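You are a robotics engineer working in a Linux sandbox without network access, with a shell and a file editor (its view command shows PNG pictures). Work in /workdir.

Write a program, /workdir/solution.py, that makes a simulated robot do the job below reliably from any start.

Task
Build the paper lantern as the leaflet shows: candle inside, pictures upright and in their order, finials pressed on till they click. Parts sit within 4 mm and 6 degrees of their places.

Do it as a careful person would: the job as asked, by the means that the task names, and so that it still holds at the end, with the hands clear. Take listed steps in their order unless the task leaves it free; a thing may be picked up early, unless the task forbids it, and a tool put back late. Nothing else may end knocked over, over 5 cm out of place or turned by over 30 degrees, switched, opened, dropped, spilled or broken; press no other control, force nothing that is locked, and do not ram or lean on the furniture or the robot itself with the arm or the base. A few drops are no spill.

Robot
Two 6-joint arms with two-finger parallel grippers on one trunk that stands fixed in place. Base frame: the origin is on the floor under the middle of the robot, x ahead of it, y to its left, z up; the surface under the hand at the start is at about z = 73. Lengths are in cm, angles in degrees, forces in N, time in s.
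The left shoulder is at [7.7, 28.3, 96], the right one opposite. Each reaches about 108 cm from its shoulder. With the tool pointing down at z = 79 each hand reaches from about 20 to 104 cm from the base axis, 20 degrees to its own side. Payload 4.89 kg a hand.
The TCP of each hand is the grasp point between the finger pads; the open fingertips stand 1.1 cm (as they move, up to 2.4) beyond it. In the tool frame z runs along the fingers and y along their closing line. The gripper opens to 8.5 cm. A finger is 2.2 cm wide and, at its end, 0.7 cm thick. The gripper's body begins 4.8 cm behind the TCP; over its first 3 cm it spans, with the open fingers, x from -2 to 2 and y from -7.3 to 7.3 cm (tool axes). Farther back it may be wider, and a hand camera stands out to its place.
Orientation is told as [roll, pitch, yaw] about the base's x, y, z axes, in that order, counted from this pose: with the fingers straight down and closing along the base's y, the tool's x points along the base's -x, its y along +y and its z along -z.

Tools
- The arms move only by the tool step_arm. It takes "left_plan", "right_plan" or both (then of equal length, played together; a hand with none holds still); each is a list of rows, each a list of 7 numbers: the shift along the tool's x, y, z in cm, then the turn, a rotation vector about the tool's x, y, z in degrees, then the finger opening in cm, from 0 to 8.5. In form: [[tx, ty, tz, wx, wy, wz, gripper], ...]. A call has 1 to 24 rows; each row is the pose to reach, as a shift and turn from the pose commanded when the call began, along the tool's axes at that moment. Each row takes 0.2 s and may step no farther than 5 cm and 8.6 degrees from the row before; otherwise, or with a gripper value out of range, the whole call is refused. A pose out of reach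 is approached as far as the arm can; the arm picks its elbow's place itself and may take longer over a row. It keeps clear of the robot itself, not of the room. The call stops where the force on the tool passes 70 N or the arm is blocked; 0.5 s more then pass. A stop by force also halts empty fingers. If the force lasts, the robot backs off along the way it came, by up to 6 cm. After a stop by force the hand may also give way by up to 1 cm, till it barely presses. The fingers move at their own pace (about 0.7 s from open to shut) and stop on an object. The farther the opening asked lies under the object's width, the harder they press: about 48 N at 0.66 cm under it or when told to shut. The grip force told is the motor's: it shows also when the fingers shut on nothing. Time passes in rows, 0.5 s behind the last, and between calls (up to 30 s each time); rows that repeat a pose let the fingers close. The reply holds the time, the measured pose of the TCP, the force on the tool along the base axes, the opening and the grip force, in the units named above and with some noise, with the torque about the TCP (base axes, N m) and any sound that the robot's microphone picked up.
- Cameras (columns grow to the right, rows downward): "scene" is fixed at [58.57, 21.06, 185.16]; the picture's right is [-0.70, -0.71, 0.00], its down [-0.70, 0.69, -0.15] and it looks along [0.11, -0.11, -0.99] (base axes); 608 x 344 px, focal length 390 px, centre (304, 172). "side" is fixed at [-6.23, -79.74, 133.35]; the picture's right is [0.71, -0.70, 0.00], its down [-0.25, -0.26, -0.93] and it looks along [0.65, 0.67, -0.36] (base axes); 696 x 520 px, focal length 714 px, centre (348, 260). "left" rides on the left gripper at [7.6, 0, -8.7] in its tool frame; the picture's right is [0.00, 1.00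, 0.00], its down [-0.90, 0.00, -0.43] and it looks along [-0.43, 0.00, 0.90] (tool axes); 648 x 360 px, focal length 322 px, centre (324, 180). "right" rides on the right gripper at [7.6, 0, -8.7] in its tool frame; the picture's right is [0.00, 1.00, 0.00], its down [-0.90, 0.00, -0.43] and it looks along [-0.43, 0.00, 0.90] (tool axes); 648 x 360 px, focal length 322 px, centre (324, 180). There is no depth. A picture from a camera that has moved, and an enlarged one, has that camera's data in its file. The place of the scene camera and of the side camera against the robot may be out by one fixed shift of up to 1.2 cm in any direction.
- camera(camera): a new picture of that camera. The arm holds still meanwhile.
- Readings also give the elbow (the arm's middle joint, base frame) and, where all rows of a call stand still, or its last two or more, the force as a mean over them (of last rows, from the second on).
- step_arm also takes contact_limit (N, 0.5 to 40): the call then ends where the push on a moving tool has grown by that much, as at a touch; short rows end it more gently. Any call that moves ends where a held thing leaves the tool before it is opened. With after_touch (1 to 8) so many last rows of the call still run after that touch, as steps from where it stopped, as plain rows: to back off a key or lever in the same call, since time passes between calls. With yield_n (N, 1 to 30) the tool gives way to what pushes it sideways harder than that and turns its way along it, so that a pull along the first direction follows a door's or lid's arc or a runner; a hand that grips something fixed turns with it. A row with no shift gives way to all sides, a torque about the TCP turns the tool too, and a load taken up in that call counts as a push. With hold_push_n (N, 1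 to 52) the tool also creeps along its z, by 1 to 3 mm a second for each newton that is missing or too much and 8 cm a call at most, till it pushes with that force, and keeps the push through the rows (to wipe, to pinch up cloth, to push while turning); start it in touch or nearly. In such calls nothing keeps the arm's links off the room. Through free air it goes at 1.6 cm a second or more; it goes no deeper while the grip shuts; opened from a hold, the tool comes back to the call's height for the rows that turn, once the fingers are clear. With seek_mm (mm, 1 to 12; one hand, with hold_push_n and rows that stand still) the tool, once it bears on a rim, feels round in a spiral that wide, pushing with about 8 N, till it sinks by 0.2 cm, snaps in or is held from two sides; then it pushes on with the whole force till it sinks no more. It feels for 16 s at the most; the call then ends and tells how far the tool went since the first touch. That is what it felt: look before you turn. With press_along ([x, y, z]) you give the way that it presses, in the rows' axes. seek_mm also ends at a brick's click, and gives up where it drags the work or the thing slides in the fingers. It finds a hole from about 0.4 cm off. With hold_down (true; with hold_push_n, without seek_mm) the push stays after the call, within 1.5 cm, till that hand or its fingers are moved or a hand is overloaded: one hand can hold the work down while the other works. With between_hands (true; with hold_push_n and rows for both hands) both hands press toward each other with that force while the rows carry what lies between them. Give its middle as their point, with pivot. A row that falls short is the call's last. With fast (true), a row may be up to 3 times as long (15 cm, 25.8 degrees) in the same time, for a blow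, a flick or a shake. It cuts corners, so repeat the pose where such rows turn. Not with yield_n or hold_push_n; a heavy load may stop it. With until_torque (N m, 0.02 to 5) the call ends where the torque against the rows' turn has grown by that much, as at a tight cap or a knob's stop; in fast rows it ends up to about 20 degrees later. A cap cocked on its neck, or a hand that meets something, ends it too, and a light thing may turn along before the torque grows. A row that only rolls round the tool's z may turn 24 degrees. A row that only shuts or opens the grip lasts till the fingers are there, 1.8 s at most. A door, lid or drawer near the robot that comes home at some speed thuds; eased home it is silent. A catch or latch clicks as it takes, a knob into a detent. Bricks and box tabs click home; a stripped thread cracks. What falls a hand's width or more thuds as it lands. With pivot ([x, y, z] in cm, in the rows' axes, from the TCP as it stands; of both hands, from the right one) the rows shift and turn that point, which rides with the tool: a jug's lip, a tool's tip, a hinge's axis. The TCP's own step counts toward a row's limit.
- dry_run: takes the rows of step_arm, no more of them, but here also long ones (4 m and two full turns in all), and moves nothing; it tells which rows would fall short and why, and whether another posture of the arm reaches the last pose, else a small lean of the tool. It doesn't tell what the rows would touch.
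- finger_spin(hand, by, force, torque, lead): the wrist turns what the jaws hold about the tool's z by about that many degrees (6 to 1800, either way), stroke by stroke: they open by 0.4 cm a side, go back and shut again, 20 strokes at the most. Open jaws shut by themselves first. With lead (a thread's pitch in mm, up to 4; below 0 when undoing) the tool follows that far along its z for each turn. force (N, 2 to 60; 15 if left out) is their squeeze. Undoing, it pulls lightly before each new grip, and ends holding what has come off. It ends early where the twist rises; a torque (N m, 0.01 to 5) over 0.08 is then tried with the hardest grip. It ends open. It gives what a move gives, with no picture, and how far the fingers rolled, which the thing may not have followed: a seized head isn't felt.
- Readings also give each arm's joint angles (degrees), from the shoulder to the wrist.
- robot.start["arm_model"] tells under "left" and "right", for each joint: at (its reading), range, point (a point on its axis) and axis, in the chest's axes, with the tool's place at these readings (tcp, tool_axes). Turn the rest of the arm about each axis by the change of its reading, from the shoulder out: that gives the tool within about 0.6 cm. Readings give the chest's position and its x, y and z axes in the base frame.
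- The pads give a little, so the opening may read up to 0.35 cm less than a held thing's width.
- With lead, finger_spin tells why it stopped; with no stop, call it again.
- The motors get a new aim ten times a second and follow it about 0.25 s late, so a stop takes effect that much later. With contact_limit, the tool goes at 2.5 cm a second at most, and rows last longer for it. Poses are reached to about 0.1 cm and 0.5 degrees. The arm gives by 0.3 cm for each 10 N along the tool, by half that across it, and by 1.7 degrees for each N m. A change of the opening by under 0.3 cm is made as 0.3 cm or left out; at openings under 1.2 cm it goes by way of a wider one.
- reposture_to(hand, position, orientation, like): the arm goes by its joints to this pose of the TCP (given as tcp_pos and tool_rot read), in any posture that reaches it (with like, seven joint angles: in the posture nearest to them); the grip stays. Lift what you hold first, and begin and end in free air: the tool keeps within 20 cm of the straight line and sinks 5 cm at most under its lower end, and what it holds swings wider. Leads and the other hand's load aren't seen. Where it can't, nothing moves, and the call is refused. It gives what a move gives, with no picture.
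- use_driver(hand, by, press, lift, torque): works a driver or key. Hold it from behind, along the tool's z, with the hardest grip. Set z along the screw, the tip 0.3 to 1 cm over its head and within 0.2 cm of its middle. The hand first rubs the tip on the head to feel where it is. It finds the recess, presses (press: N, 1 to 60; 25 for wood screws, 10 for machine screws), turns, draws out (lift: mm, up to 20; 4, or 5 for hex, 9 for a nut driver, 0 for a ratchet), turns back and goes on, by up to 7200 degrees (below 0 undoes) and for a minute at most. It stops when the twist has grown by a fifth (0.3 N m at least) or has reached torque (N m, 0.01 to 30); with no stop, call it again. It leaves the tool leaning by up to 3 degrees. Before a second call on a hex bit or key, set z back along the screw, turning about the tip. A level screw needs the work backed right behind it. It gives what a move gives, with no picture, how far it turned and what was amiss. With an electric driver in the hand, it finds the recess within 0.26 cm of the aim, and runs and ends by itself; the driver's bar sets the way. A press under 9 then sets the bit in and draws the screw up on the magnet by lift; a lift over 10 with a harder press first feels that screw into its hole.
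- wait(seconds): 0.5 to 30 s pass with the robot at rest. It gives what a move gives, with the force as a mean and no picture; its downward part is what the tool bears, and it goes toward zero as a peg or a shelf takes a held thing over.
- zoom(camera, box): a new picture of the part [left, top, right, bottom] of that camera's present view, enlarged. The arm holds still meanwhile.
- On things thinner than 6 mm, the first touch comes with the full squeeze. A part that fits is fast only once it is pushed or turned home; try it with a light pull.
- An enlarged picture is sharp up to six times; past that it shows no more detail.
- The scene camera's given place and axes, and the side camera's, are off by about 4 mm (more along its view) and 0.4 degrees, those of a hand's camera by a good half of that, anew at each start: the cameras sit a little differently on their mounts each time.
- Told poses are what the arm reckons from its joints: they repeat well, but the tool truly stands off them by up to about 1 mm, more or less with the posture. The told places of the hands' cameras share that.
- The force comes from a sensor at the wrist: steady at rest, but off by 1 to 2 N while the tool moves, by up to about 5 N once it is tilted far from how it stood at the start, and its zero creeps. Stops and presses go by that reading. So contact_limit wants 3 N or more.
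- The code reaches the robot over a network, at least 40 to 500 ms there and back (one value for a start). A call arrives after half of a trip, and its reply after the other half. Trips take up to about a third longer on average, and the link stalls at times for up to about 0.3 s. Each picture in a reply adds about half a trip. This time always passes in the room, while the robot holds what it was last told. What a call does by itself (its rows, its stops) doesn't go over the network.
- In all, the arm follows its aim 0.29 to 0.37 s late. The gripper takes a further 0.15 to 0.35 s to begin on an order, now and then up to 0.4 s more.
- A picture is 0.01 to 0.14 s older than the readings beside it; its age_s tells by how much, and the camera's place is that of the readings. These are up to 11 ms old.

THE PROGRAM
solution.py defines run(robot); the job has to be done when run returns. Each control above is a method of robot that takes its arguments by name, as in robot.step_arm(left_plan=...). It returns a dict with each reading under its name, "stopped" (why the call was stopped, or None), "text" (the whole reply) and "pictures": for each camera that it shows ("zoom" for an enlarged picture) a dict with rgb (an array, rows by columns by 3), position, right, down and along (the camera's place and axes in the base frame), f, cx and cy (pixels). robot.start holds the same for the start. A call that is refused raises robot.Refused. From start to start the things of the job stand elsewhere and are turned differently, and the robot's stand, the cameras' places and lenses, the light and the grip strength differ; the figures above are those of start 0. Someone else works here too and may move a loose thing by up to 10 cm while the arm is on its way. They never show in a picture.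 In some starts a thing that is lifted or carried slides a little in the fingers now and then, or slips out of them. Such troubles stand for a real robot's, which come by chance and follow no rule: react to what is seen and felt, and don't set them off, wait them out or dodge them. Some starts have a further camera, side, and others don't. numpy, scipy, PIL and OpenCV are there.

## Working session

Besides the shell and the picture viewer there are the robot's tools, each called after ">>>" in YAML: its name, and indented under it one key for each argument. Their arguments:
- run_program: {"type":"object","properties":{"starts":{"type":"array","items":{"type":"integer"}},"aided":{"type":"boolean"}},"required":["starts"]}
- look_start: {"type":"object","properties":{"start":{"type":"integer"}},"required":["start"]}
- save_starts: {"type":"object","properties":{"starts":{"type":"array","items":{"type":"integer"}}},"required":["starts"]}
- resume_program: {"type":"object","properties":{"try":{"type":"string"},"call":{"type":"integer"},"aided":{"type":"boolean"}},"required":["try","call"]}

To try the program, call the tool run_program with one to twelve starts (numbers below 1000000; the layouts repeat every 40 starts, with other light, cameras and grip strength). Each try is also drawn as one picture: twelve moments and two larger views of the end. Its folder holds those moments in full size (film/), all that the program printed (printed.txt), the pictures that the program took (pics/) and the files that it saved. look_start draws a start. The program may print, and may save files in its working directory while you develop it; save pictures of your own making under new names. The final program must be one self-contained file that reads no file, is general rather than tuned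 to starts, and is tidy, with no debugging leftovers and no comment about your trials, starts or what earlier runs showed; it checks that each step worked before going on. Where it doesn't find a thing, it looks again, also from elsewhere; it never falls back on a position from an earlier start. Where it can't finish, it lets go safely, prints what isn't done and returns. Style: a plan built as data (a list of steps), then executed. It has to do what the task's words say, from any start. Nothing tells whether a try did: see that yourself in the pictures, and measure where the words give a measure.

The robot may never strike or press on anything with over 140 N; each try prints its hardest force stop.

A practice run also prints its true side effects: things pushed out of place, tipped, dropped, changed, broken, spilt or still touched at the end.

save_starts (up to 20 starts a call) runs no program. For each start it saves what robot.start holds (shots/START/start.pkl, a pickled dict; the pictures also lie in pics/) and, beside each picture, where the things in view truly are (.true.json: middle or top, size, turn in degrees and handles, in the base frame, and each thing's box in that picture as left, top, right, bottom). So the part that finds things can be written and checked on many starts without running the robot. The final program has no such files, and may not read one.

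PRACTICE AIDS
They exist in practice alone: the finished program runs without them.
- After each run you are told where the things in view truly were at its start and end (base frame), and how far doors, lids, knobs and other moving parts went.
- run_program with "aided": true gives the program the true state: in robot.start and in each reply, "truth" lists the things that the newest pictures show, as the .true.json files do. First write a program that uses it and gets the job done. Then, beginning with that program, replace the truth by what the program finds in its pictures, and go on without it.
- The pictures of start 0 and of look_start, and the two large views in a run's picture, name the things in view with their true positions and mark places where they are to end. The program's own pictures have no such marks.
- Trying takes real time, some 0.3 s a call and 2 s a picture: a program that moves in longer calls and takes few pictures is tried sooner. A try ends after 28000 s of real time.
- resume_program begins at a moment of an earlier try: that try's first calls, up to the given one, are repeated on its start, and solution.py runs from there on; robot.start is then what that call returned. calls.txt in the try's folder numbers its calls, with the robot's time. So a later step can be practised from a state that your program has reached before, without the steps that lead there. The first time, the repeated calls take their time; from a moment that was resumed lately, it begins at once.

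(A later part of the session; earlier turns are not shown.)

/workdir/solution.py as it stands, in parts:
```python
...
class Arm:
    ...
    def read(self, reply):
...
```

```bash
cd /workdir && cat dev/build.sh && dev/build.sh dev/debug.py && python -c "import ast;ast.parse(open('solution.py').read())" && wc -l src/* solution.py && timeout 550 python dev/plan_test.py runs/019_start100/state1.pkl | tail -40
```

```text
#!/bin/bash
# usage: build.sh [extra files appended after the harness]
cd /workdir; cat src/[a-z]_*.py "$@" > solution.py; python -m py_compile solution.py && rm -rf __pycache__ && wc -l solution.py
2269 solution.py
   196 src/a_geometry.py
   224 src/b_shapes.py
   376 src/c_vision.py
   314 src/d_arms.py
   352 src/e_survey.py
   120 src/f_holds.py
   426 src/g_joining.py
   161 src/h_plan.py
  2269 solution.py
  4438 total
019_start100 [ 69.08  -7.03 -16.  ] l0.3 l0.4 l0.1 l0.1 l0.2 l0.2 r0.5 r0.5 r0.5 r0.5 r0.5 r0.6 r0.5 r1.2 r2.7 l3.1 l2.2 l1.8 l2.5 l0.2 754s cpu 33s
```

```bash
cd /workdir && cat src/g_joining.py
```

```text
# ---------------------------------------------------------------- picking up and setting down

def standing_body(part, reach):
    """How a part that stands or lies on the table may differ from where it is thought to be."""
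    if part.shape is POST and tilt_of(part.T) < 10:
        return Body([part], part.T, (0.4, 0.4, 0.05, 1, 1, 2), (reach / 2, reach / 2, 0, 0, 0, 3))
    if part.shape in (PANEL, STRIP) and tilt_of(part.T) < 10:
        return Body([part], part.T, (0.5, 0.3, 0.05, 1.5, 0, 1.5), (reach, reach / 2, 0, 0, 0, 2))
    twist = 20 if part.shape is FINIAL and lies(part.T) else 4 if lies(part.T) or part.shape in (FRAME, PLINTH) else 0
    return Body([part], pose(part.middle()), (1, 1, 0.05, 0, 0, twist), (reach, reach, 0, 0, 0, twist))


def look_again(bench, arm, part, reach=0.8, enough=0.5, either_way=False):
    """Corrects the part's place from where the hand stands; tells whether the part is there."""
    picture, others, body = bench.picture(arm, part.corners(), 1.5), bench.besides([part]), standing_body(part, reach)
    if either_way and lies(part.T) and part.shape in (FINIAL, POST, CANDLE):
        body = best_turned(picture, part, others, (0, 180), body.spread, body.search)
    else:
        fit([picture], [body], others)
    if body.agreement > enough:
        part.T = rigid(body.placed()[0].T)
    return body.agreement > enough


def reach_for(bench, arm, part, hold):
    """Brings the open hand round the part, with a look on the way and one on arrival."""
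    planned = part.T
    for _ in range(3):
        T = part.T @ hold.T
        bench.travel(arm, hold.backed_off(T), min(WIDE_OPEN, hold.opening + 2.5))
        if not look_again(bench, arm, part, either_way=True) or apart(planned, part.T)[1] > 25:
            raise Lost(f"the {part.name} is not as it was")
        if apart(T, part.T @ hold.T)[0] < 0.6:
            break
    T = part.T @ hold.T
    arm.line(hold.backed_off(T), hold.opening, settle=2)
    arm.line(T, step=0.4, contact_limit=7)
    if apart(arm.T, T)[0] > 0.35 or not look_again(bench, arm, part) or apart(T, part.T @ hold.T)[0] > 1.5:
        arm.line(hold.backed_off(T), step=1.5)
        raise Lost(f"the {part.name} is not between the fingers")
    if apart(T, part.T @ hold.T)[0] > 0.4:
        arm.line(part.T @ hold.T, step=0.3, contact_limit=5)


def grip(bench, arm, part, hold):
    bench.park(bench.other(arm))
    reach_for(bench, arm, part, hold)
    arm.set_jaws(0)
    if abs(arm.opening - hold.width + 0.1) > 0.4:
        let_go(arm, hold)
        raise Lost(f"the {part.name} was not gripped")
    arm.take(part, hold)


def pick_up(bench, arm, part, hold):
    lift = lift_for(bench, part)
    grip(bench, arm, part, hold)
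    for _ in range(3):
        if arm.rise(arm.source[2, 3] + lift - part.T[2, 3], step=0.5, contact_limit=15) is None:
            return
    raise Trouble(f"the {part.name} is stuck")


def let_go(arm, hold):
    arm.held = None
    arm.set_jaws(hold.opening)
    arm.line(hold.backed_off(arm.aim), step=1.5, settle=0)


def bring(arm, T, **options):
    """Moves the held part to T."""
    return arm.line(T @ inverse(arm.grip), **options)


def put_down(bench, arm, T):
    """Carries the held part to a resting place and leaves it there; where it meets a rim, it feels round."""
    part = arm.held
    bench.travel(arm, raised(T, lift_for(bench, Thing(part.name, part.shape, T), part)) @ inverse(arm.grip))
    for shift in [0 * X] + [size * direction(yaw_of(T) + angle) for size in (0.15, 0.3) for angle in (90, 270, 0, 180)]:
        bring(arm, raised(pose(shift) @ T, part.T[2, 3] - T[2, 3]), settle=0)
        bring(arm, raised(pose(shift) @ T, -0.3), step=0.25, settle=0, contact_limit=4)
        if part.T[2, 3] < T[2, 3] + 0.6:
            break
        arm.rise(0.6)
    let_go(arm, arm.hold)
    part.T = T


def put_back(bench, arm):
    """Lifts the held part clear, and returns it to where it was taken from."""
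    arm.rise(lift_for(bench, arm.held), step=0.5, contact_limit=8)
    put_down(bench, arm, arm.source)


# ---------------------------------------------------------------- seats

ANY_TURN, QUARTER_TURNS, HALF_TURNS = range(0, 360, 15), (0, 90, 180, 270), (0, 180)


class Seat:
    """Where a part belongs on a base.

    The part meets its guides at the height entry above its home, and is free of all round it
    at the height clear.
    """

    def __init__(self, base, offset, turns, entry, clear=None):
        self.base, self.offset, self.turns, self.entry, self.clear = base, offset, turns, entry, clear or entry

    def home(self, angle=0):
        return self.base.T @ self.offset @ turn(Z, angle)

    def homes(self):
        return {angle: self.home(angle) for angle in self.turns}

    def nearest_turn(self, part):
        relative = inverse(self.home()) @ part.T
        angle = math.degrees(math.atan2(relative[1, 0] - relative[0, 1], relative[0, 0] + relative[1, 1]))
        return angle if self.turns is ANY_TURN else round(angle / self.turns[1]) * self.turns[1]

    def above(self, part, height):
        """The pose of the part this high over its home."""
        return raised(self.home(self.nearest_turn(part)), height)

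    def approach(self, part):
        """The height at which a carried part arrives."""
        return self.clear + 1.8 + SAG.get(part.shape, 0)


def level_lantern(bench):
    """Books the lantern as standing flat on the table."""
    plinth = bench.built[0]
    motion = on_table(*plinth.T[:2, 3], yaw=yaw_of(plinth.T)) @ inverse(plinth.T)
    for thing in bench.built:
        thing.T = rigid(motion @ thing.T)


def lantern_body(bench, reach):
    """The pieces of the lantern that have next to no play."""
    plinth = bench.built[0]
    firm = [thing for thing in bench.built if thing.shape in (PLINTH, POST, FRAME)]
    return Body(firm, plinth.T, (0.5, 0.5, 0.08, 0, 0, 1.5), (reach, reach, 0.1, 0, 0, 3 * reach))


# ---------------------------------------------------------------- measuring a held part

def held_body(arm, wide, slide=0.0, twist=0.0):
    """How the part in the fingers may differ from where it is thought to be: mostly along the pads."""
    frame = arm.T @ pose((fingertip(arm.width) - 1) * Z)
    search = (0.7, 0.15, 0.9, 1, 8, 1) if wide else (0.3, 0.05, 0.3, 0, 2, 0)
    if arm.held.shape in (FRAME, FINIAL):
        search = np.add(search, (0, 0, 0, 3, 0, 3))
    slip = pose(-slide * Z) @ frame @ turn(Y, twist) @ inverse(frame)
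    return Body(placed([arm.held], slip), frame, (0.5, 0.1, 0.5, 1.5, 5, 1.5), search)


def meeting_points(part, seat):
    """The part's foot, and the mouth of the seat that it is to enter."""
    corners = part.shape.corners
    foot = np.c_[corners[:, :2], np.minimum(corners[:, 2], 2.5)]
    return np.vstack([apply(part.T, foot), apply(seat.above(part, seat.entry), foot[:4])])


def watch(bench, arm, seat):
    """Takes the other hand to where it sees the held part and its seat from a new side."""
    part, observer = arm.held, bench.other(arm)
    around = [seat.above(part, seat.entry)[:3, 3] + 4 * direction(angle) for angle in range(0, 360, 60)]
    points = np.vstack([meeting_points(part, seat), around])
    own, present = (unit(points.mean(0) - (each.T @ CAMERA)[:3, 3]) for each in (arm, observer))
    down = seat.above(part, 0) @ inverse(arm.grip)
    keep_off = np.vstack([arm.balls(down), arm.balls(arm.hold.backed_off(down))])
    watching = apart(observer.T, PARKED[observer.side])[0] > 2

    def merit(sight):
        crosswise = abs(cross(unit(own * (X + Y)), unit(sight * (X + Y)))[2])
        return 2 * min(crosswise, 0.8) - abs(sight[2]) / 2 - watching * (sight @ present > 0.93)

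    elevations = (14, 22, 32) if part.shape is FRAME else (22, 34, 48)
    if not (bench.look_at(observer, points, elevations, (26, 34, 44), merit, keep_off) or watching
            or bench.look_at(observer, points, (10, 28, 40, 56), (22, 30, 52, 64), merit, keep_off)):
        raise Trouble(f"the {part.name} cannot be watched")


def measure(bench, arm, seat, wide):
    """Finds the held part and its seat in both hands' pictures; tells for each whether it was made out."""
    level_lantern(bench)
    part, observer = arm.held, bench.other(arm)
    points = meeting_points(part, seat)
    pictures = [bench.picture(each, points, 2.5 if wide else 1.3) for each in (arm, observer)]
    if wide and part.shape in (POST, PANEL, CANDLE):
        pictures.append(bench.picture(observer, np.vstack([points, part.corners()]), 1.5))
    if seat.base is bench.built[0]:
        guide, riders = lantern_body(bench, 0.8 if wide else 0.3), bench.built
    else:
        guide, riders = standing_body(seat.base, 0.8 if wide else 0.3), []
    held, others = held_body(arm, wide), bench.besides([part] + guide.things)
    fit(pictures, [held, guide], others)
    slides = [(slide, 0) for slide in (1.2, 2.4, 3.6) if slide < 2 * part.shape.middle[2] - 1.5]
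    for slide, twist in slides + [(0, twist) for twist in (15, -15, 30, -30, 45, -45)] if wide else ():
        if held.agreement < (0.9 if part.shape is FINIAL else 0.8):
            slipped = held_body(arm, wide, slide, twist)
            fit(pictures, [slipped, guide], others)
            if slipped.agreement > held.agreement + 0.03 and slipped.in_view > 0.6 * held.in_view:
                held = slipped
    if held.agreement > 0.55:
        part.T = rigid(held.placed()[0].T)
        arm.grip = inverse(arm.T) @ part.T
    if guide.agreement > 0.55:
        guide.accept(riders)
    return held.agreement > (0.62 if wide else 0.78), guide.agreement > 0.55


def line_up(bench, arm, seat):
    """Measures and corrects till the part hangs straight over its seat."""
    part, wide, misses = arm.held, True, 0
    for _ in range(9):
        part_seen, seat_seen = measure(bench, arm, seat, wide)
        target = seat.above(part, seat.clear + 0.5)
        shift, angle = apart(part.T, target)
        if part_seen and seat_seen:
            if shift < 0.3 and angle < 1.5:
                return
            if angle > 10 and bench.room(arm, [part], alone=True).at(seat.above(part, 0.3) @ inverse(arm.grip), arm.width) < 0:
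                raise Trouble(f"the {part.name} has turned in the fingers")
            over, arm.aim = raised(target, max(part.T[2, 3] - target[2, 3], 0)), arm.T
            if shift > 1 and part.T[2, 3] < target[2, 3]:
                arm.rise(target[2, 3] - part.T[2, 3], step=1)
            if apart(part.T, over)[0] > 0.6:
                bring(arm, over, step=0.5, settle=0, contact_limit=6)
            bring(arm, target, step=0.5, settle=0, contact_limit=6)
        elif wide:
            misses += 1
            if misses == 3:
                break
            if not seat_seen:
                find_lantern(bench, bench.other(arm))
            bench.travel(arm, seat.above(part, seat.approach(part)) @ inverse(arm.grip))
            watch(bench, arm, seat)
        wide = not (part_seen and seat_seen)
    raise Trouble(f"the {part.name} could not be lined up with its seat")


# ---------------------------------------------------------------- joining

def hover(arm, T):
    """Brings the held part's foot finely to T.  The arm stands a little off any aim, so it tries several."""
    shape, random = arm.held.shape, np.random.default_rng(0)
    foot = shape.corners[:4] * (X + Y)
    allowed = np.array((0.07, 0.04) if shape in (PANEL, STRIP) else (0.05, 0.05))
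    aim = T
    for attempt in range(10):
        sway = nudge((attempt > 1) * random.uniform(-1, 1, 6) * (0, 0, 0, 0.5, 0.5, 0))
        bring(arm, aim @ sway, step=0.4, settle=0)
        miss = (apply(inverse(T) @ arm.held.T, foot) - foot)[:, :2]
        if np.all(np.abs(miss) < allowed * (1 + 0.08 * attempt)):
            return
        aim = aim @ nudge(-0.7 * difference(T, arm.held.T) * (1, 1, 0, 0, 0, 1))


def lower(arm, seat, offset):
    """Feels the part down into its seat, entering with this offset; gives how far it has stayed above it."""
    part = arm.held
    home = seat.above(part, 0)
    mouth = raised(home, seat.entry) @ pose(offset)
    if part.T[2, 3] < mouth[2, 3] + 0.7 or not bring(arm, raised(mouth, 0.4), step=0.4, settle=0, contact_limit=4):
        hover(arm, raised(mouth, 0.4))
        hand = inverse(raised(mouth, part.T[2, 3] - mouth[2, 3])) @ arm.aim
        stages = [(raised(mouth, -min(0.6, seat.entry / 2)), 0.08, 8), (raised(home, 0.45), 0.4, 10),
                  (raised(home, -0.3), 0.08, 7)]
        for T, step, limit in stages:
            if part.T[2, 3] - T[2, 3] > 0.25 and arm.line(T @ hand, step=step, settle=0, contact_limit=limit):
                break
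    return part.T[2, 3] - home[2, 3]


ENTRY_OFFSETS = [(0, 0, 0), (0, 0, 0), (0, 0.08, 0), (0, -0.08, 0), (0, 0, 0), (0.1, 0, 0), (-0.1, 0, 0),
                 (0, 0, 0), (0, 0.16, 0), (0, -0.16, 0)]


def join(bench, part, seat, move):
    """Picks the part up and sets it into its seat."""
    arm, hold = move.arm, move.hold
    pick_up(bench, arm, part, hold)
    bench.travel(arm, raised(seat.home(move.turn), seat.approach(part)) @ inverse(arm.grip))
    for attempt, offset in enumerate(ENTRY_OFFSETS):
        if attempt != 1 and not any(offset):
            watch(bench, arm, seat)
        line_up(bench, arm, seat)
        left = lower(arm, seat, offset)
        if left < (0.5 if part.shape is FINIAL else 0.3):
            break
        arm.rise(seat.clear + 0.5 - left, step=0.6)
    else:
        raise Trouble(f"the {part.name} does not go in")
    let_go(arm, hold)
    if not is_seated(bench, part, seat):
        raise Lost(f"the {part.name} has not stayed in its seat")


def is_seated(bench, part, seat):
    """Looks whether the part is at home in its seat, and books it if so."""
    enough, tolerance = {POST: (0.55, 0.4), LID: (0.58, 0.4), FINIAL: (0.85, 0.65)}.get(part.shape, (0.75, 0.4))
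    for count, arm in enumerate(sorted(bench.arms, key=lambda arm: -np.linalg.norm(arm.T[:3, 3] - part.middle())) * 2):
        if count == 2:
            find_lantern(bench, arm)
        guess, camera = Thing(part.name, part.shape, seat.above(part, 0)), arm.T @ CAMERA
        if unit(guess.middle() - camera[:3, 3]) @ camera[:3, 2] < 0.85 and not bench.look_at(arm, guess.corners(), (35, 50, 65)):
            continue
        body = Body([guess], guess.T, (0.3, 0.3, 0.3, 1, 1, 1), (0.25, 0.25, 0.5, 0, 0, 0))
        fit([bench.picture(arm, guess.corners(), 1.5)], [body], bench.besides([part]))
        if body.agreement > enough and np.linalg.norm(body.six[:3]) < tolerance:
            part.T = guess.T
            bench.built.append(part)
            return True
        bench.park(arm)
    return False


SNAP_FORCE = 52


def press_home(bench, part):
    """Presses on the part's top with shut fingers till it snaps; tells whether it did."""
    top = apply(part.T, part.shape.corners[4:].mean(0))
    for arm, yaw in itertools.product(bench.arms, (0, 45, -45, 90, -90)):
        T = hand_pose(top + fingertip(0) * Z, yaw)
        if min(bench.room(arm, alone=True).at(raised(T, height), 0) for height in (0.6, 4.6)) > 0:
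            bench.park(bench.other(arm))
            bench.travel(arm, raised(T, 4.6), 0)
            arm.snapped = False
            if arm.line(raised(T, -0.7), step=0.2, settle=0, contact_limit=4):
                arm.play([arm.aim] * 8, hold_push_n=SNAP_FORCE)
            arm.line(raised(T, 6), step=0.6)
            return arm.snapped
    return False


# ---------------------------------------------------------------- when a part is not as planned

def free_spots(bench, part, arm):
    """Places on the table or a tray with room round them for the part, the nearest to the arm first."""
    size = max(np.linalg.norm(part.shape.corners - part.shape.middle, axis=1).max() + 1.5, 5.2)
    disc = np.array([(x, y, 0.75, 0.3) for x, y in itertools.product(np.arange(-size, size, 0.8), repeat=2)
                     if math.hypot(x, y) < size])
    around, (x, y, _) = Solids(bench.besides([part])), apply(MIRROR[arm.side], SHOULDER)
    spots = [on_table(*spot) for spot in itertools.product(np.arange(bench.front + size, bench.back - size, 3.0),
                                                           np.arange(-66, 70, 4.0))]
    spots.sort(key=lambda spot: math.hypot(spot[0, 3] - x, spot[1, 3] - y) + 0.5 * apart(spot, part.T)[0])
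    return (spot for spot in spots if around.gap(moved_balls(spot, disc)) > 0)


def stops_at(bench, part, spot, goals, rise, holds, arms):
    """The poses at the spot from which the part can be brought to one of the goals, the easiest first."""
    source, stops = part.T, []
    for rest, yaw in itertools.product(RESTS[part.shape], range(0, 360, 30)):
        part.T = spot @ turn(Z, yaw) @ rest
        set_down(bench, part)
        onward = choose_move(bench, part, goals, rise, holds, arms)
        if onward:
            stops.append((onward.cost, part.T))
    part.T = source
    return [T for _, T in sorted(stops, key=lambda stop: stop[0])]


def lay_elsewhere(bench, part, seat, arms):
    """Lays a part that cannot go straight to its seat so that it is one move nearer to it."""
    take_stock(bench)
    holds = HOLDS[part.shape] + LAYING_HOLDS.get(part.shape, [])
    if not choose_move(bench, part, {0: part.T}, 4, holds, arms):
        raise Trouble(f"there is no room to take the {part.name}")
    for spot in itertools.islice(free_spots(bench, part, arms[0]), 0, 24, 3):
        stops = stops_at(bench, part, spot, seat.homes(), seat.approach(part), HOLDS[part.shape], arms)
        for _ in range(2):
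            for some in (stops[:3], stops[3:]):
                move = choose_move(bench, part, dict(enumerate(some)), 4, holds, arms)
                if move:
                    pick_up(bench, move.arm, part, move.hold)
                    return put_down(bench, move.arm, some[move.turn])
            stops = stops and stops_at(bench, part, spot, dict(enumerate(stops)), 4, holds, arms)
    raise Trouble(f"there is no way to bring the {part.name} to its seat")


def has_dropped_in(bench, part, seat, move):
    """Whether the part has left the fingers right over its seat, and has fallen into it."""
    if move is None or move.arm.jaws > 0 or np.linalg.norm((part.T - seat.home())[:2, 3]) > 2:
        return False
    let_go(move.arm, move.hold)
    return is_seated(bench, part, seat)


def install(bench, name, seat, arms):
    """Brings a loose part of this name into the seat; gives the part and the arm that did it."""
    holds, tried, troubles = list(HOLDS[bench.loose(name)[0].shape]), [], 0
    for _ in range(10):
        moves = [(choose_move(bench, part, seat.homes(), seat.approach(part), holds, arms), part) for part in bench.loose(name)]
        move, part = min(moves, key=lambda pair: pair[0].cost if pair[0] else math.inf)
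        rest = part.T
        try:
            if move is None:
                lay_elsewhere(bench, part, seat, arms)
                continue
            if move.hold in tried:
                holds.remove(move.hold)
            tried.append(move.hold)
            join(bench, part, seat, move)
        except Lost as lost:
            print(f"{lost}: looking for it")
            if not has_dropped_in(bench, part, seat, move):
                for arm in bench.arms:
                    arm.set_jaws(max(arm.opening, 2.5))
                find_again(bench, part, rest if part.T[2, 3] > rest[2, 3] + 0.3 else part.T)
                take_stock(bench)
                continue
        except Trouble as trouble:
            troubles += 1
            if move is None or troubles > 2:
                raise
            print(f"{trouble}: trying another hold")
            holds = [hold for hold in holds if hold is not move.hold]
            if move.arm.held:
                put_back(bench, move.arm)
            continue
        return part, move.arm
    raise Trouble(f"the {name} keeps getting away")
```

```bash
cd /workdir && cat src/h_plan.py && cat dev/debug.py && cat dev/ends.py dev/lg.sh
```

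```text
# ---------------------------------------------------------------- the steps of the leaflet

RING_HOLDS = [Hold(hand_pose(direction(yaw) * 1.6 * sine(lean) + (DECK + 0.12 + PAD_HALF * sine(lean)) * Z, yaw, lean),
                   6.0, 8.2, lean / 8) for yaw in range(0, 360, 15) for lean in (0, 10, 20)]


def working_ways(bench, plinth):
    """Free ways for the plinth as lists of poses, the best first: near to the right arm, with a corner towards it."""
    shoulder = apply(MIRROR["right"], SHOULDER)
    around = Solids(bench.besides([plinth]))
    panels = Solids([thing for thing in bench.things if thing.shape is PANEL])
    rim = np.array([(*point, 0.3) for point in PLINTH.edges[:, :3]]) - [0, 0, 0.6, 0]
    places = []
    for x, y in itertools.product(np.arange(bench.front + 10, plinth.T[0, 3] + 3), plinth.T[1, 3] + np.arange(-16, 12)):
        radial = math.degrees(math.atan2(y - shoulder[1], x - shoulder[0]))
        twist = (radial - yaw_of(plinth.T)) % 90 - 45
        T = upright((x, y, plinth.T[2, 3]), yaw_of(plinth.T) + twist)
        if panels.gap(np.array([[x, y, TABLE + 8, 0]])) > 15 and around.gap(moved_balls(T, rim)) > 1.5:
            places.append((math.hypot(x - shoulder[0], y - shoulder[1]) + 0.1 * apart(plinth.T, T)[0], T))
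    margin = min(around.gap(moved_balls(plinth.T, rim)), 1.0) - 0.2
    for _, T in sorted(places, key=lambda place: place[0]):
        for shifted, turned in ((0.5, 0.5), (0.6, 0), (1, 0), (0, 1)):
            via = plinth.T @ nudge(difference(plinth.T, T) * np.repeat((shifted, turned), 3))
            way = between(plinth.T, via, 0.7) + between(via, T, 0.7)
            if all(around.gap(moved_balls(at, rim)) > margin for at in way):
                yield way
                break


def set_plinth(bench):
    """Slides the plinth by its ring to where both hands reach over the lantern."""
    plinth = bench.named("plinth")[0]
    bench.built = [plinth]
    for _ in range(4):
        ways = list(itertools.islice(working_ways(bench, plinth), 6))
        ends = [way[-1] for way in ways]
        move = choose_move(bench, plinth, dict(enumerate(ends[:1])), 3, RING_HOLDS, bench.arms[::-1]) or \
            choose_move(bench, plinth, dict(enumerate(ends)), 3, RING_HOLDS, bench.arms[::-1])
        if move is None or (apart(plinth.T, ends[0])[0] < 2 and apart(plinth.T, ends[0])[1] < 8):
            return
        arm = move.arm
        try:
            grip(bench, arm, plinth, move.hold)
            hand = inverse(plinth.T) @ arm.aim
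            arm.play([T @ hand for T in between(plinth.T, ways[move.turn][0], 0.7) + ways[move.turn]])
            let_go(arm, move.hold)
            level_lantern(bench)
            if not look_again(bench, arm, plinth):
                raise Lost("the plinth has not followed the fingers")
            return
        except Lost as lost:
            print(f"{lost}: looking for it")
            arm.line(raised(arm.aim, 6), WIDE_OPEN, step=1.5)
            level_lantern(bench)
            if not find_lantern(bench, arm):
                raise Trouble("the plinth was not found") from lost
    raise Trouble("the plinth keeps getting away")


def free_corner(bench, height):
    """Of the plinth's corners that have no part at this height yet, the one farthest from the left arm."""
    towards = apply(inverse(bench.built[0].T), apply(MIRROR["left"], SHOULDER))
    taken = [apply(inverse(bench.built[0].T), thing.T[:3, 3]) for thing in bench.built]
    free = [(x, y, height) for x, y in CORNERS if all(np.linalg.norm(place - (x, y, height)) > 1 for place in taken)]
    return pose(max(free, key=lambda place: np.linalg.norm(towards - place)))


def side(bench, number):
    """The sides of the plinth counted anticlockwise from above, from the side of the first panel."""
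    plinth, sides = bench.built[0], [turn(Z, 90 * k) @ pose(PITCH * Y) for k in range(4)]
    panels = [thing for thing in bench.built if thing.shape is PANEL]
    if panels:
        towards = apply(inverse(plinth.T), panels[0].T[:3, 3])
        first = max(range(4), key=lambda k: sides[k][:3, 3] @ towards)
    else:
        towards = apply(inverse(plinth.T), apply(MIRROR["right"], SHOULDER))
        first = min(range(4), key=lambda k: (sides[k][:3, 3] + sides[k - 1][:3, 3]) @ towards)
    return sides[(first + number) % 4]


def groove_seat(bench, number, height):
    return Seat(bench.built[0], raised(side(bench, number), height), HALF_TURNS, RIM - height, RIM - height + PIN_LENGTH)


def fit_holder(bench):
    install(bench, "holder", Seat(bench.built[0], pose(DECK * Z), ANY_TURN, 0.7), bench.arms)


def fit_candle(bench):
    install(bench, "candle", Seat(bench.named("holder")[0], pose(0.6 * Z), ANY_TURN, 1.6), bench.arms)


def fit_post(bench):
    install(bench, "post", Seat(bench.built[0], free_corner(bench, DECK - TENON), QUARTER_TURNS, TENON), bench.arms)


def fit_panel(bench, name, number):
    install(bench, name + " panel", groove_seat(bench, number, DECK), bench.arms[::-1])


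def fit_strip(bench, number):
    install(bench, "strip", groove_seat(bench, number, DECK + PANEL_HEIGHT), bench.arms[::-1])


def fit_frame(bench):
    install(bench, "frame", Seat(bench.built[0], pose(RIM * Z), QUARTER_TURNS, PIN_LENGTH), bench.arms[::-1])


def fit_finial(bench):
    finial, arm = install(bench, "finial", Seat(bench.built[0], free_corner(bench, ROOF), ANY_TURN, PIN_LENGTH - 1), bench.arms)
    if not (arm.snapped or press_home(bench, finial) or press_home(bench, finial)):
        raise Doubt("it was pressed on, but was not heard to click")


def fit_lid(bench):
    install(bench, "lid", Seat(bench.built[0], pose((ROOF - LID_PLUG) * Z), ANY_TURN, LID_PLUG, 1.0), bench.arms)


PLAN = [
    ("find the parts", survey, ()),
    ("set the plinth within reach", set_plinth, ()),
    ("holder into the ring", fit_holder, ()),
    ("candle into the holder", fit_candle, ()),
    *[(f"post {k + 1}", fit_post, ()) for k in range(4)],
    *[(f"{name} panel", fit_panel, (name, -k)) for k, name in enumerate(("bamboo", "chrysanthemum", "orchid", "plum"))],
    *[(f"lattice strip {k + 1}", fit_strip, (-k,)) for k in range(4)],
    ("top frame", fit_frame, ()),
    *[(f"finial {k + 1}", fit_finial, ()) for k in range(4)],
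    ("lid", fit_lid, ()),
]


def clear_hands(bench):
    """Puts back what a hand still holds, and takes both hands away from the work."""
    for arm in sorted(bench.arms, key=lambda arm: arm.held is not None):
        try:
            if arm.held:
                put_back(bench, arm)
            bench.park(arm)
        except (Trouble, bench.robot.Refused) as trouble:
            print(f"while clearing the {arm.side} hand: {trouble}")
            if arm.held:
                arm.rise(-25, step=0.5, contact_limit=4)
                let_go(arm, arm.hold)
            arm.rise(8, step=0.5, contact_limit=8)


def run(robot):
    bench, to_do = Bench(robot), [name for name, _, _ in PLAN]
    for name, step, arguments in PLAN:
        try:
            step(bench, *arguments)
            to_do.remove(name)
        except (Trouble, robot.Refused) as trouble:
            print(f"{name}: {trouble}")
            if not isinstance(trouble, Doubt):
                break
    clear_hands(bench)
    print("not done: " + ", ".join(to_do) if to_do else "the lantern is built")


# ======================= development harness
import pickle, sys, time as _time, traceback
np.set_printoptions(suppress=True, linewidth=200)
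class Spy:
    def __init__(s, robot): s.r, s.start, s.calls, s.pics = robot, robot.start, 0, 0; s.Refused = robot.Refused; s.quiet = False
    def __getattr__(s, name):
        f = getattr(s.r, name)
        def g(**kw):
            s.calls += 1
            out = f(**kw)
            if 'clock' in out: s.clock = out['clock']
            if name == 'step_arm' and not s.quiet:
                t = out['text']; extra = [l for l in t.split('\n') if l and not l.startswith(('left_', 'right_', 'clock', 'chest')) and 'joints allow' not in l]
                side = 'left' if 'left_plan' in kw else 'right'
                LOG(f"   #{s.calls} {side[0]} n={len(kw[side+'_plan'])} g={kw[side+'_plan'][-1][6]:.1f} {dict((k,v) for k,v in kw.items() if 'plan' not in k) or ''} -> {out[side+'_tcp_pos']} {out[side+'_tool_rot']} o={out[side+'_opening']} F={out[side+'_wrist_force']} {(out['stopped'] or '')[:60]} {' '.join(l for l in extra if l != out['stopped'] and not l.startswith('stopped in row'))[:300]}")
            return out
        return g
_log = open('log.txt', 'w') if __name__ != 'offline' else None
def LOG(*a): print(*a, file=_log, flush=True)
def show6(T): return np.round(np.r_[T[:3, 3], Rotation.from_matrix(T[:3, :3]).as_euler('xyz', degrees=True)], 2)
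_count = [0]
_picture = Bench.picture
def picture(self, arm, *a, **k):
    p = _picture(self, arm, *a, **k); self.robot.pics += 1; p.number = self.robot.pics; return p
Bench.picture = picture
def pack(p): return dict(side=p.arm.side, mount=p.arm.mount.copy(), balls=p.balls.astype(np.float32), focal=p.focal, centre=p.centre, hand=p.hand, number=p.number)
SHAPES = {id(v): k for k, v in list(globals().items()) if isinstance(v, Shape)}
def packt(t): return (t.name, SHAPES.get(id(t.shape)) or t.shape.solids, t.T.copy())
_fit = fit
_recs = open('fits.pkl', 'wb') if __name__ != 'offline' else None
QUIET = [False]
def fit(pictures, bodies, others):
    rec = dict(pics=[pack(p) for p in pictures], bodies=[([packt(t) for t in b.things], b.origin.copy(), b.spread, b.search) for b in bodies], others=[packt(t) for t in others])
    quiet = QUIET[0]; QUIET[0] = True
    _fit(pictures, bodies, others); QUIET[0] = quiet
    if quiet: return
    _count[0] += 1; rec['id'] = _count[0]; rec['six'] = [b.six.copy() for b in bodies]; pickle.dump(rec, _recs); _recs.flush()
    LOG(f"   fit{_count[0]} {[p.number for p in pictures]} " + ' | '.join(f"{b.things[0].name}{'+' * (len(b.things) > 1)} {b.agreement:.2f} {np.round(b.six, 2)}" for b in bodies))
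_calibrate = calibrate
def calibrate(pictures, plinth, others):
    QUIET[0] = True; m = _calibrate(pictures, plinth, others); QUIET[0] = False
    LOG('   calib', np.round(m, 3), [np.round(difference(np.eye(4), a.mount), 2) for a in {p.arm: 0 for p in pictures}], show6(plinth.T)); return m
_likely = likely_places
def likely_places(pictures, things, known, area, *a):
    t = _time.process_time(); out = _likely(pictures, things, known, area, *a)
    pickle.dump(dict(id=0, likely=things[0].name, pics=[pack(p) for p in pictures], known=[packt(t) for t in known], area=area), _recs)
    LOG('   likely', SHAPES.get(id(things[0].shape)), [p.number for p in pictures], ' '.join(f"({T[0,3]:.1f},{T[1,3]:.1f},{yaw_of(T):.0f}):{m:.2f}" for T, m in out), f"{_time.process_time()-t:.1f}s"); return out

import warnings; warnings.filterwarnings('ignore', message='Gimbal')
_choose = choose_move
def choose_move(bench, part, *a):
    t = _time.process_time(); m = _choose(bench, part, *a)
    if sys._getframe(1).f_code.co_name != 'lay_elsewhere' or len(a[2]) > len(HOLDS.get(part.shape, [])): LOG('   move', part.name, m and (round(m.cost, 2), m.arm.side, show6(m.hold.T @ FINGERS_DOWN), m.turn), f"{_time.process_time()-t:.1f}s")
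    return m
_lower = lower
def lower(arm, seat, offset):
    r = _lower(arm, seat, offset); LOG(f'   lower {arm.held.name} left {r:.2f} {offset}'); return r
_print = print
def print(*a, **k):
    _print(*a, **k)
    if not k: LOG('   !!', *a)
_hover = hover
def hover(arm, T):
    c = arm.robot.calls; arm.robot.quiet = True
    try: _hover(arm, T)
    finally: arm.robot.quiet = False
    LOG(f'   hover {arm.robot.calls - c} calls', np.round(difference(T, arm.held.T), 2))
def dump(bench, k):
    d = dict(things=[packt(t) for t in bench.things], bounds=[packt(t) for t in bench.bounds], built=[bench.things.index(t) for t in bench.built],
             mounts=[a.mount for a in bench.arms], jaws=[a.jaws for a in bench.arms], step=k, calls=bench.robot.calls,
             rest={n: v for n, v in vars(bench).items() if n in ('front', 'back')})
    pickle.dump(d, open(f'state{k}.pkl', 'wb'))
def unpackt(t): return Thing(t[0], globals()[t[1]] if isinstance(t[1], str) else Shape(t[1]), rigid(t[2]))
def restore(bench, path):
    d = pickle.load(open(path, 'rb'))
    bench.things = [unpackt(t) for t in d['things']]; bench.bounds = [unpackt(t) for t in d['bounds']]; bench.built = [bench.things[i] for i in d['built']]
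    for a, m, j in zip(bench.arms, d['mounts'], d['jaws']): a.mount, a.jaws = m, j
    vars(bench).update(d['rest']); bench.robot.calls = d['calls']; return d['step']
RESUME, STOP = None, 99
_run, _init = run, Bench.__init__
def run(robot):
    t = _time.time(); spy = Spy(robot); spy.clock = 0
    if RESUME: spy.start = robot.wait(seconds=0.5)
    first = pickle.load(open(RESUME, 'rb'))['step'] if RESUME else 0
    def init(self, r):
        _init(self, r)
        if RESUME: restore(self, RESUME); spy.calls += 1
    Bench.__init__ = init
    def wrap(k, name, step):
        def g(bench, *args):
            dump(bench, k); LOG(f"== {k} {name} call {spy.calls} t={spy.clock:.0f} real={_time.time()-t:.0f}")
            try: step(bench, *args)
            except Exception as e:
                LOG(traceback.format_exc()); raise
            dump(bench, k + 1)
        return g
    PLAN[:] = [(name, wrap(k, name, step), args) for k, (name, step, args) in enumerate(PLAN)][first:STOP]
    _run(spy); LOG(f"== end call {spy.calls} t={spy.clock:.0f} real={_time.time()-t:.0f}")
import sys,glob,re
exec(open('/workdir/dev/lib.py').read())
ims=[]
for d in sorted(glob.glob(f'/workdir/runs/{sys.argv[1]}_start*')):
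    run=d.split('/')[-1]; im=cv2.imread(picfiles(run)[-1])[:,:,::-1]
    im=np.ascontiguousarray((255*(cv2.resize(im,(648,360))/255.)**0.7).astype(np.uint8)); cv2.putText(im,run[4:],(8,30),0,1,(255,255,0),2); ims.append(im)
montage(ims,4,0.5)
#!/bin/bash
# lg.sh RUN STEP [lines] : the log of one step, compact
awk -v s="== $2 " 'index($0,s)==1{p=1;print;next} /^== /{if(p)exit} p' /workdir/runs/$1/log.txt | sed 's/np.float64//g; s/array//g; s/  */ /g; s/\[ /[/g; s/ \]/]/g; s/'"'"'contact_limit'"'"': /cl/; s/stopped in row //; s/, /,/g' | cut -c1-${4:-170} | head -${3:-200}
```

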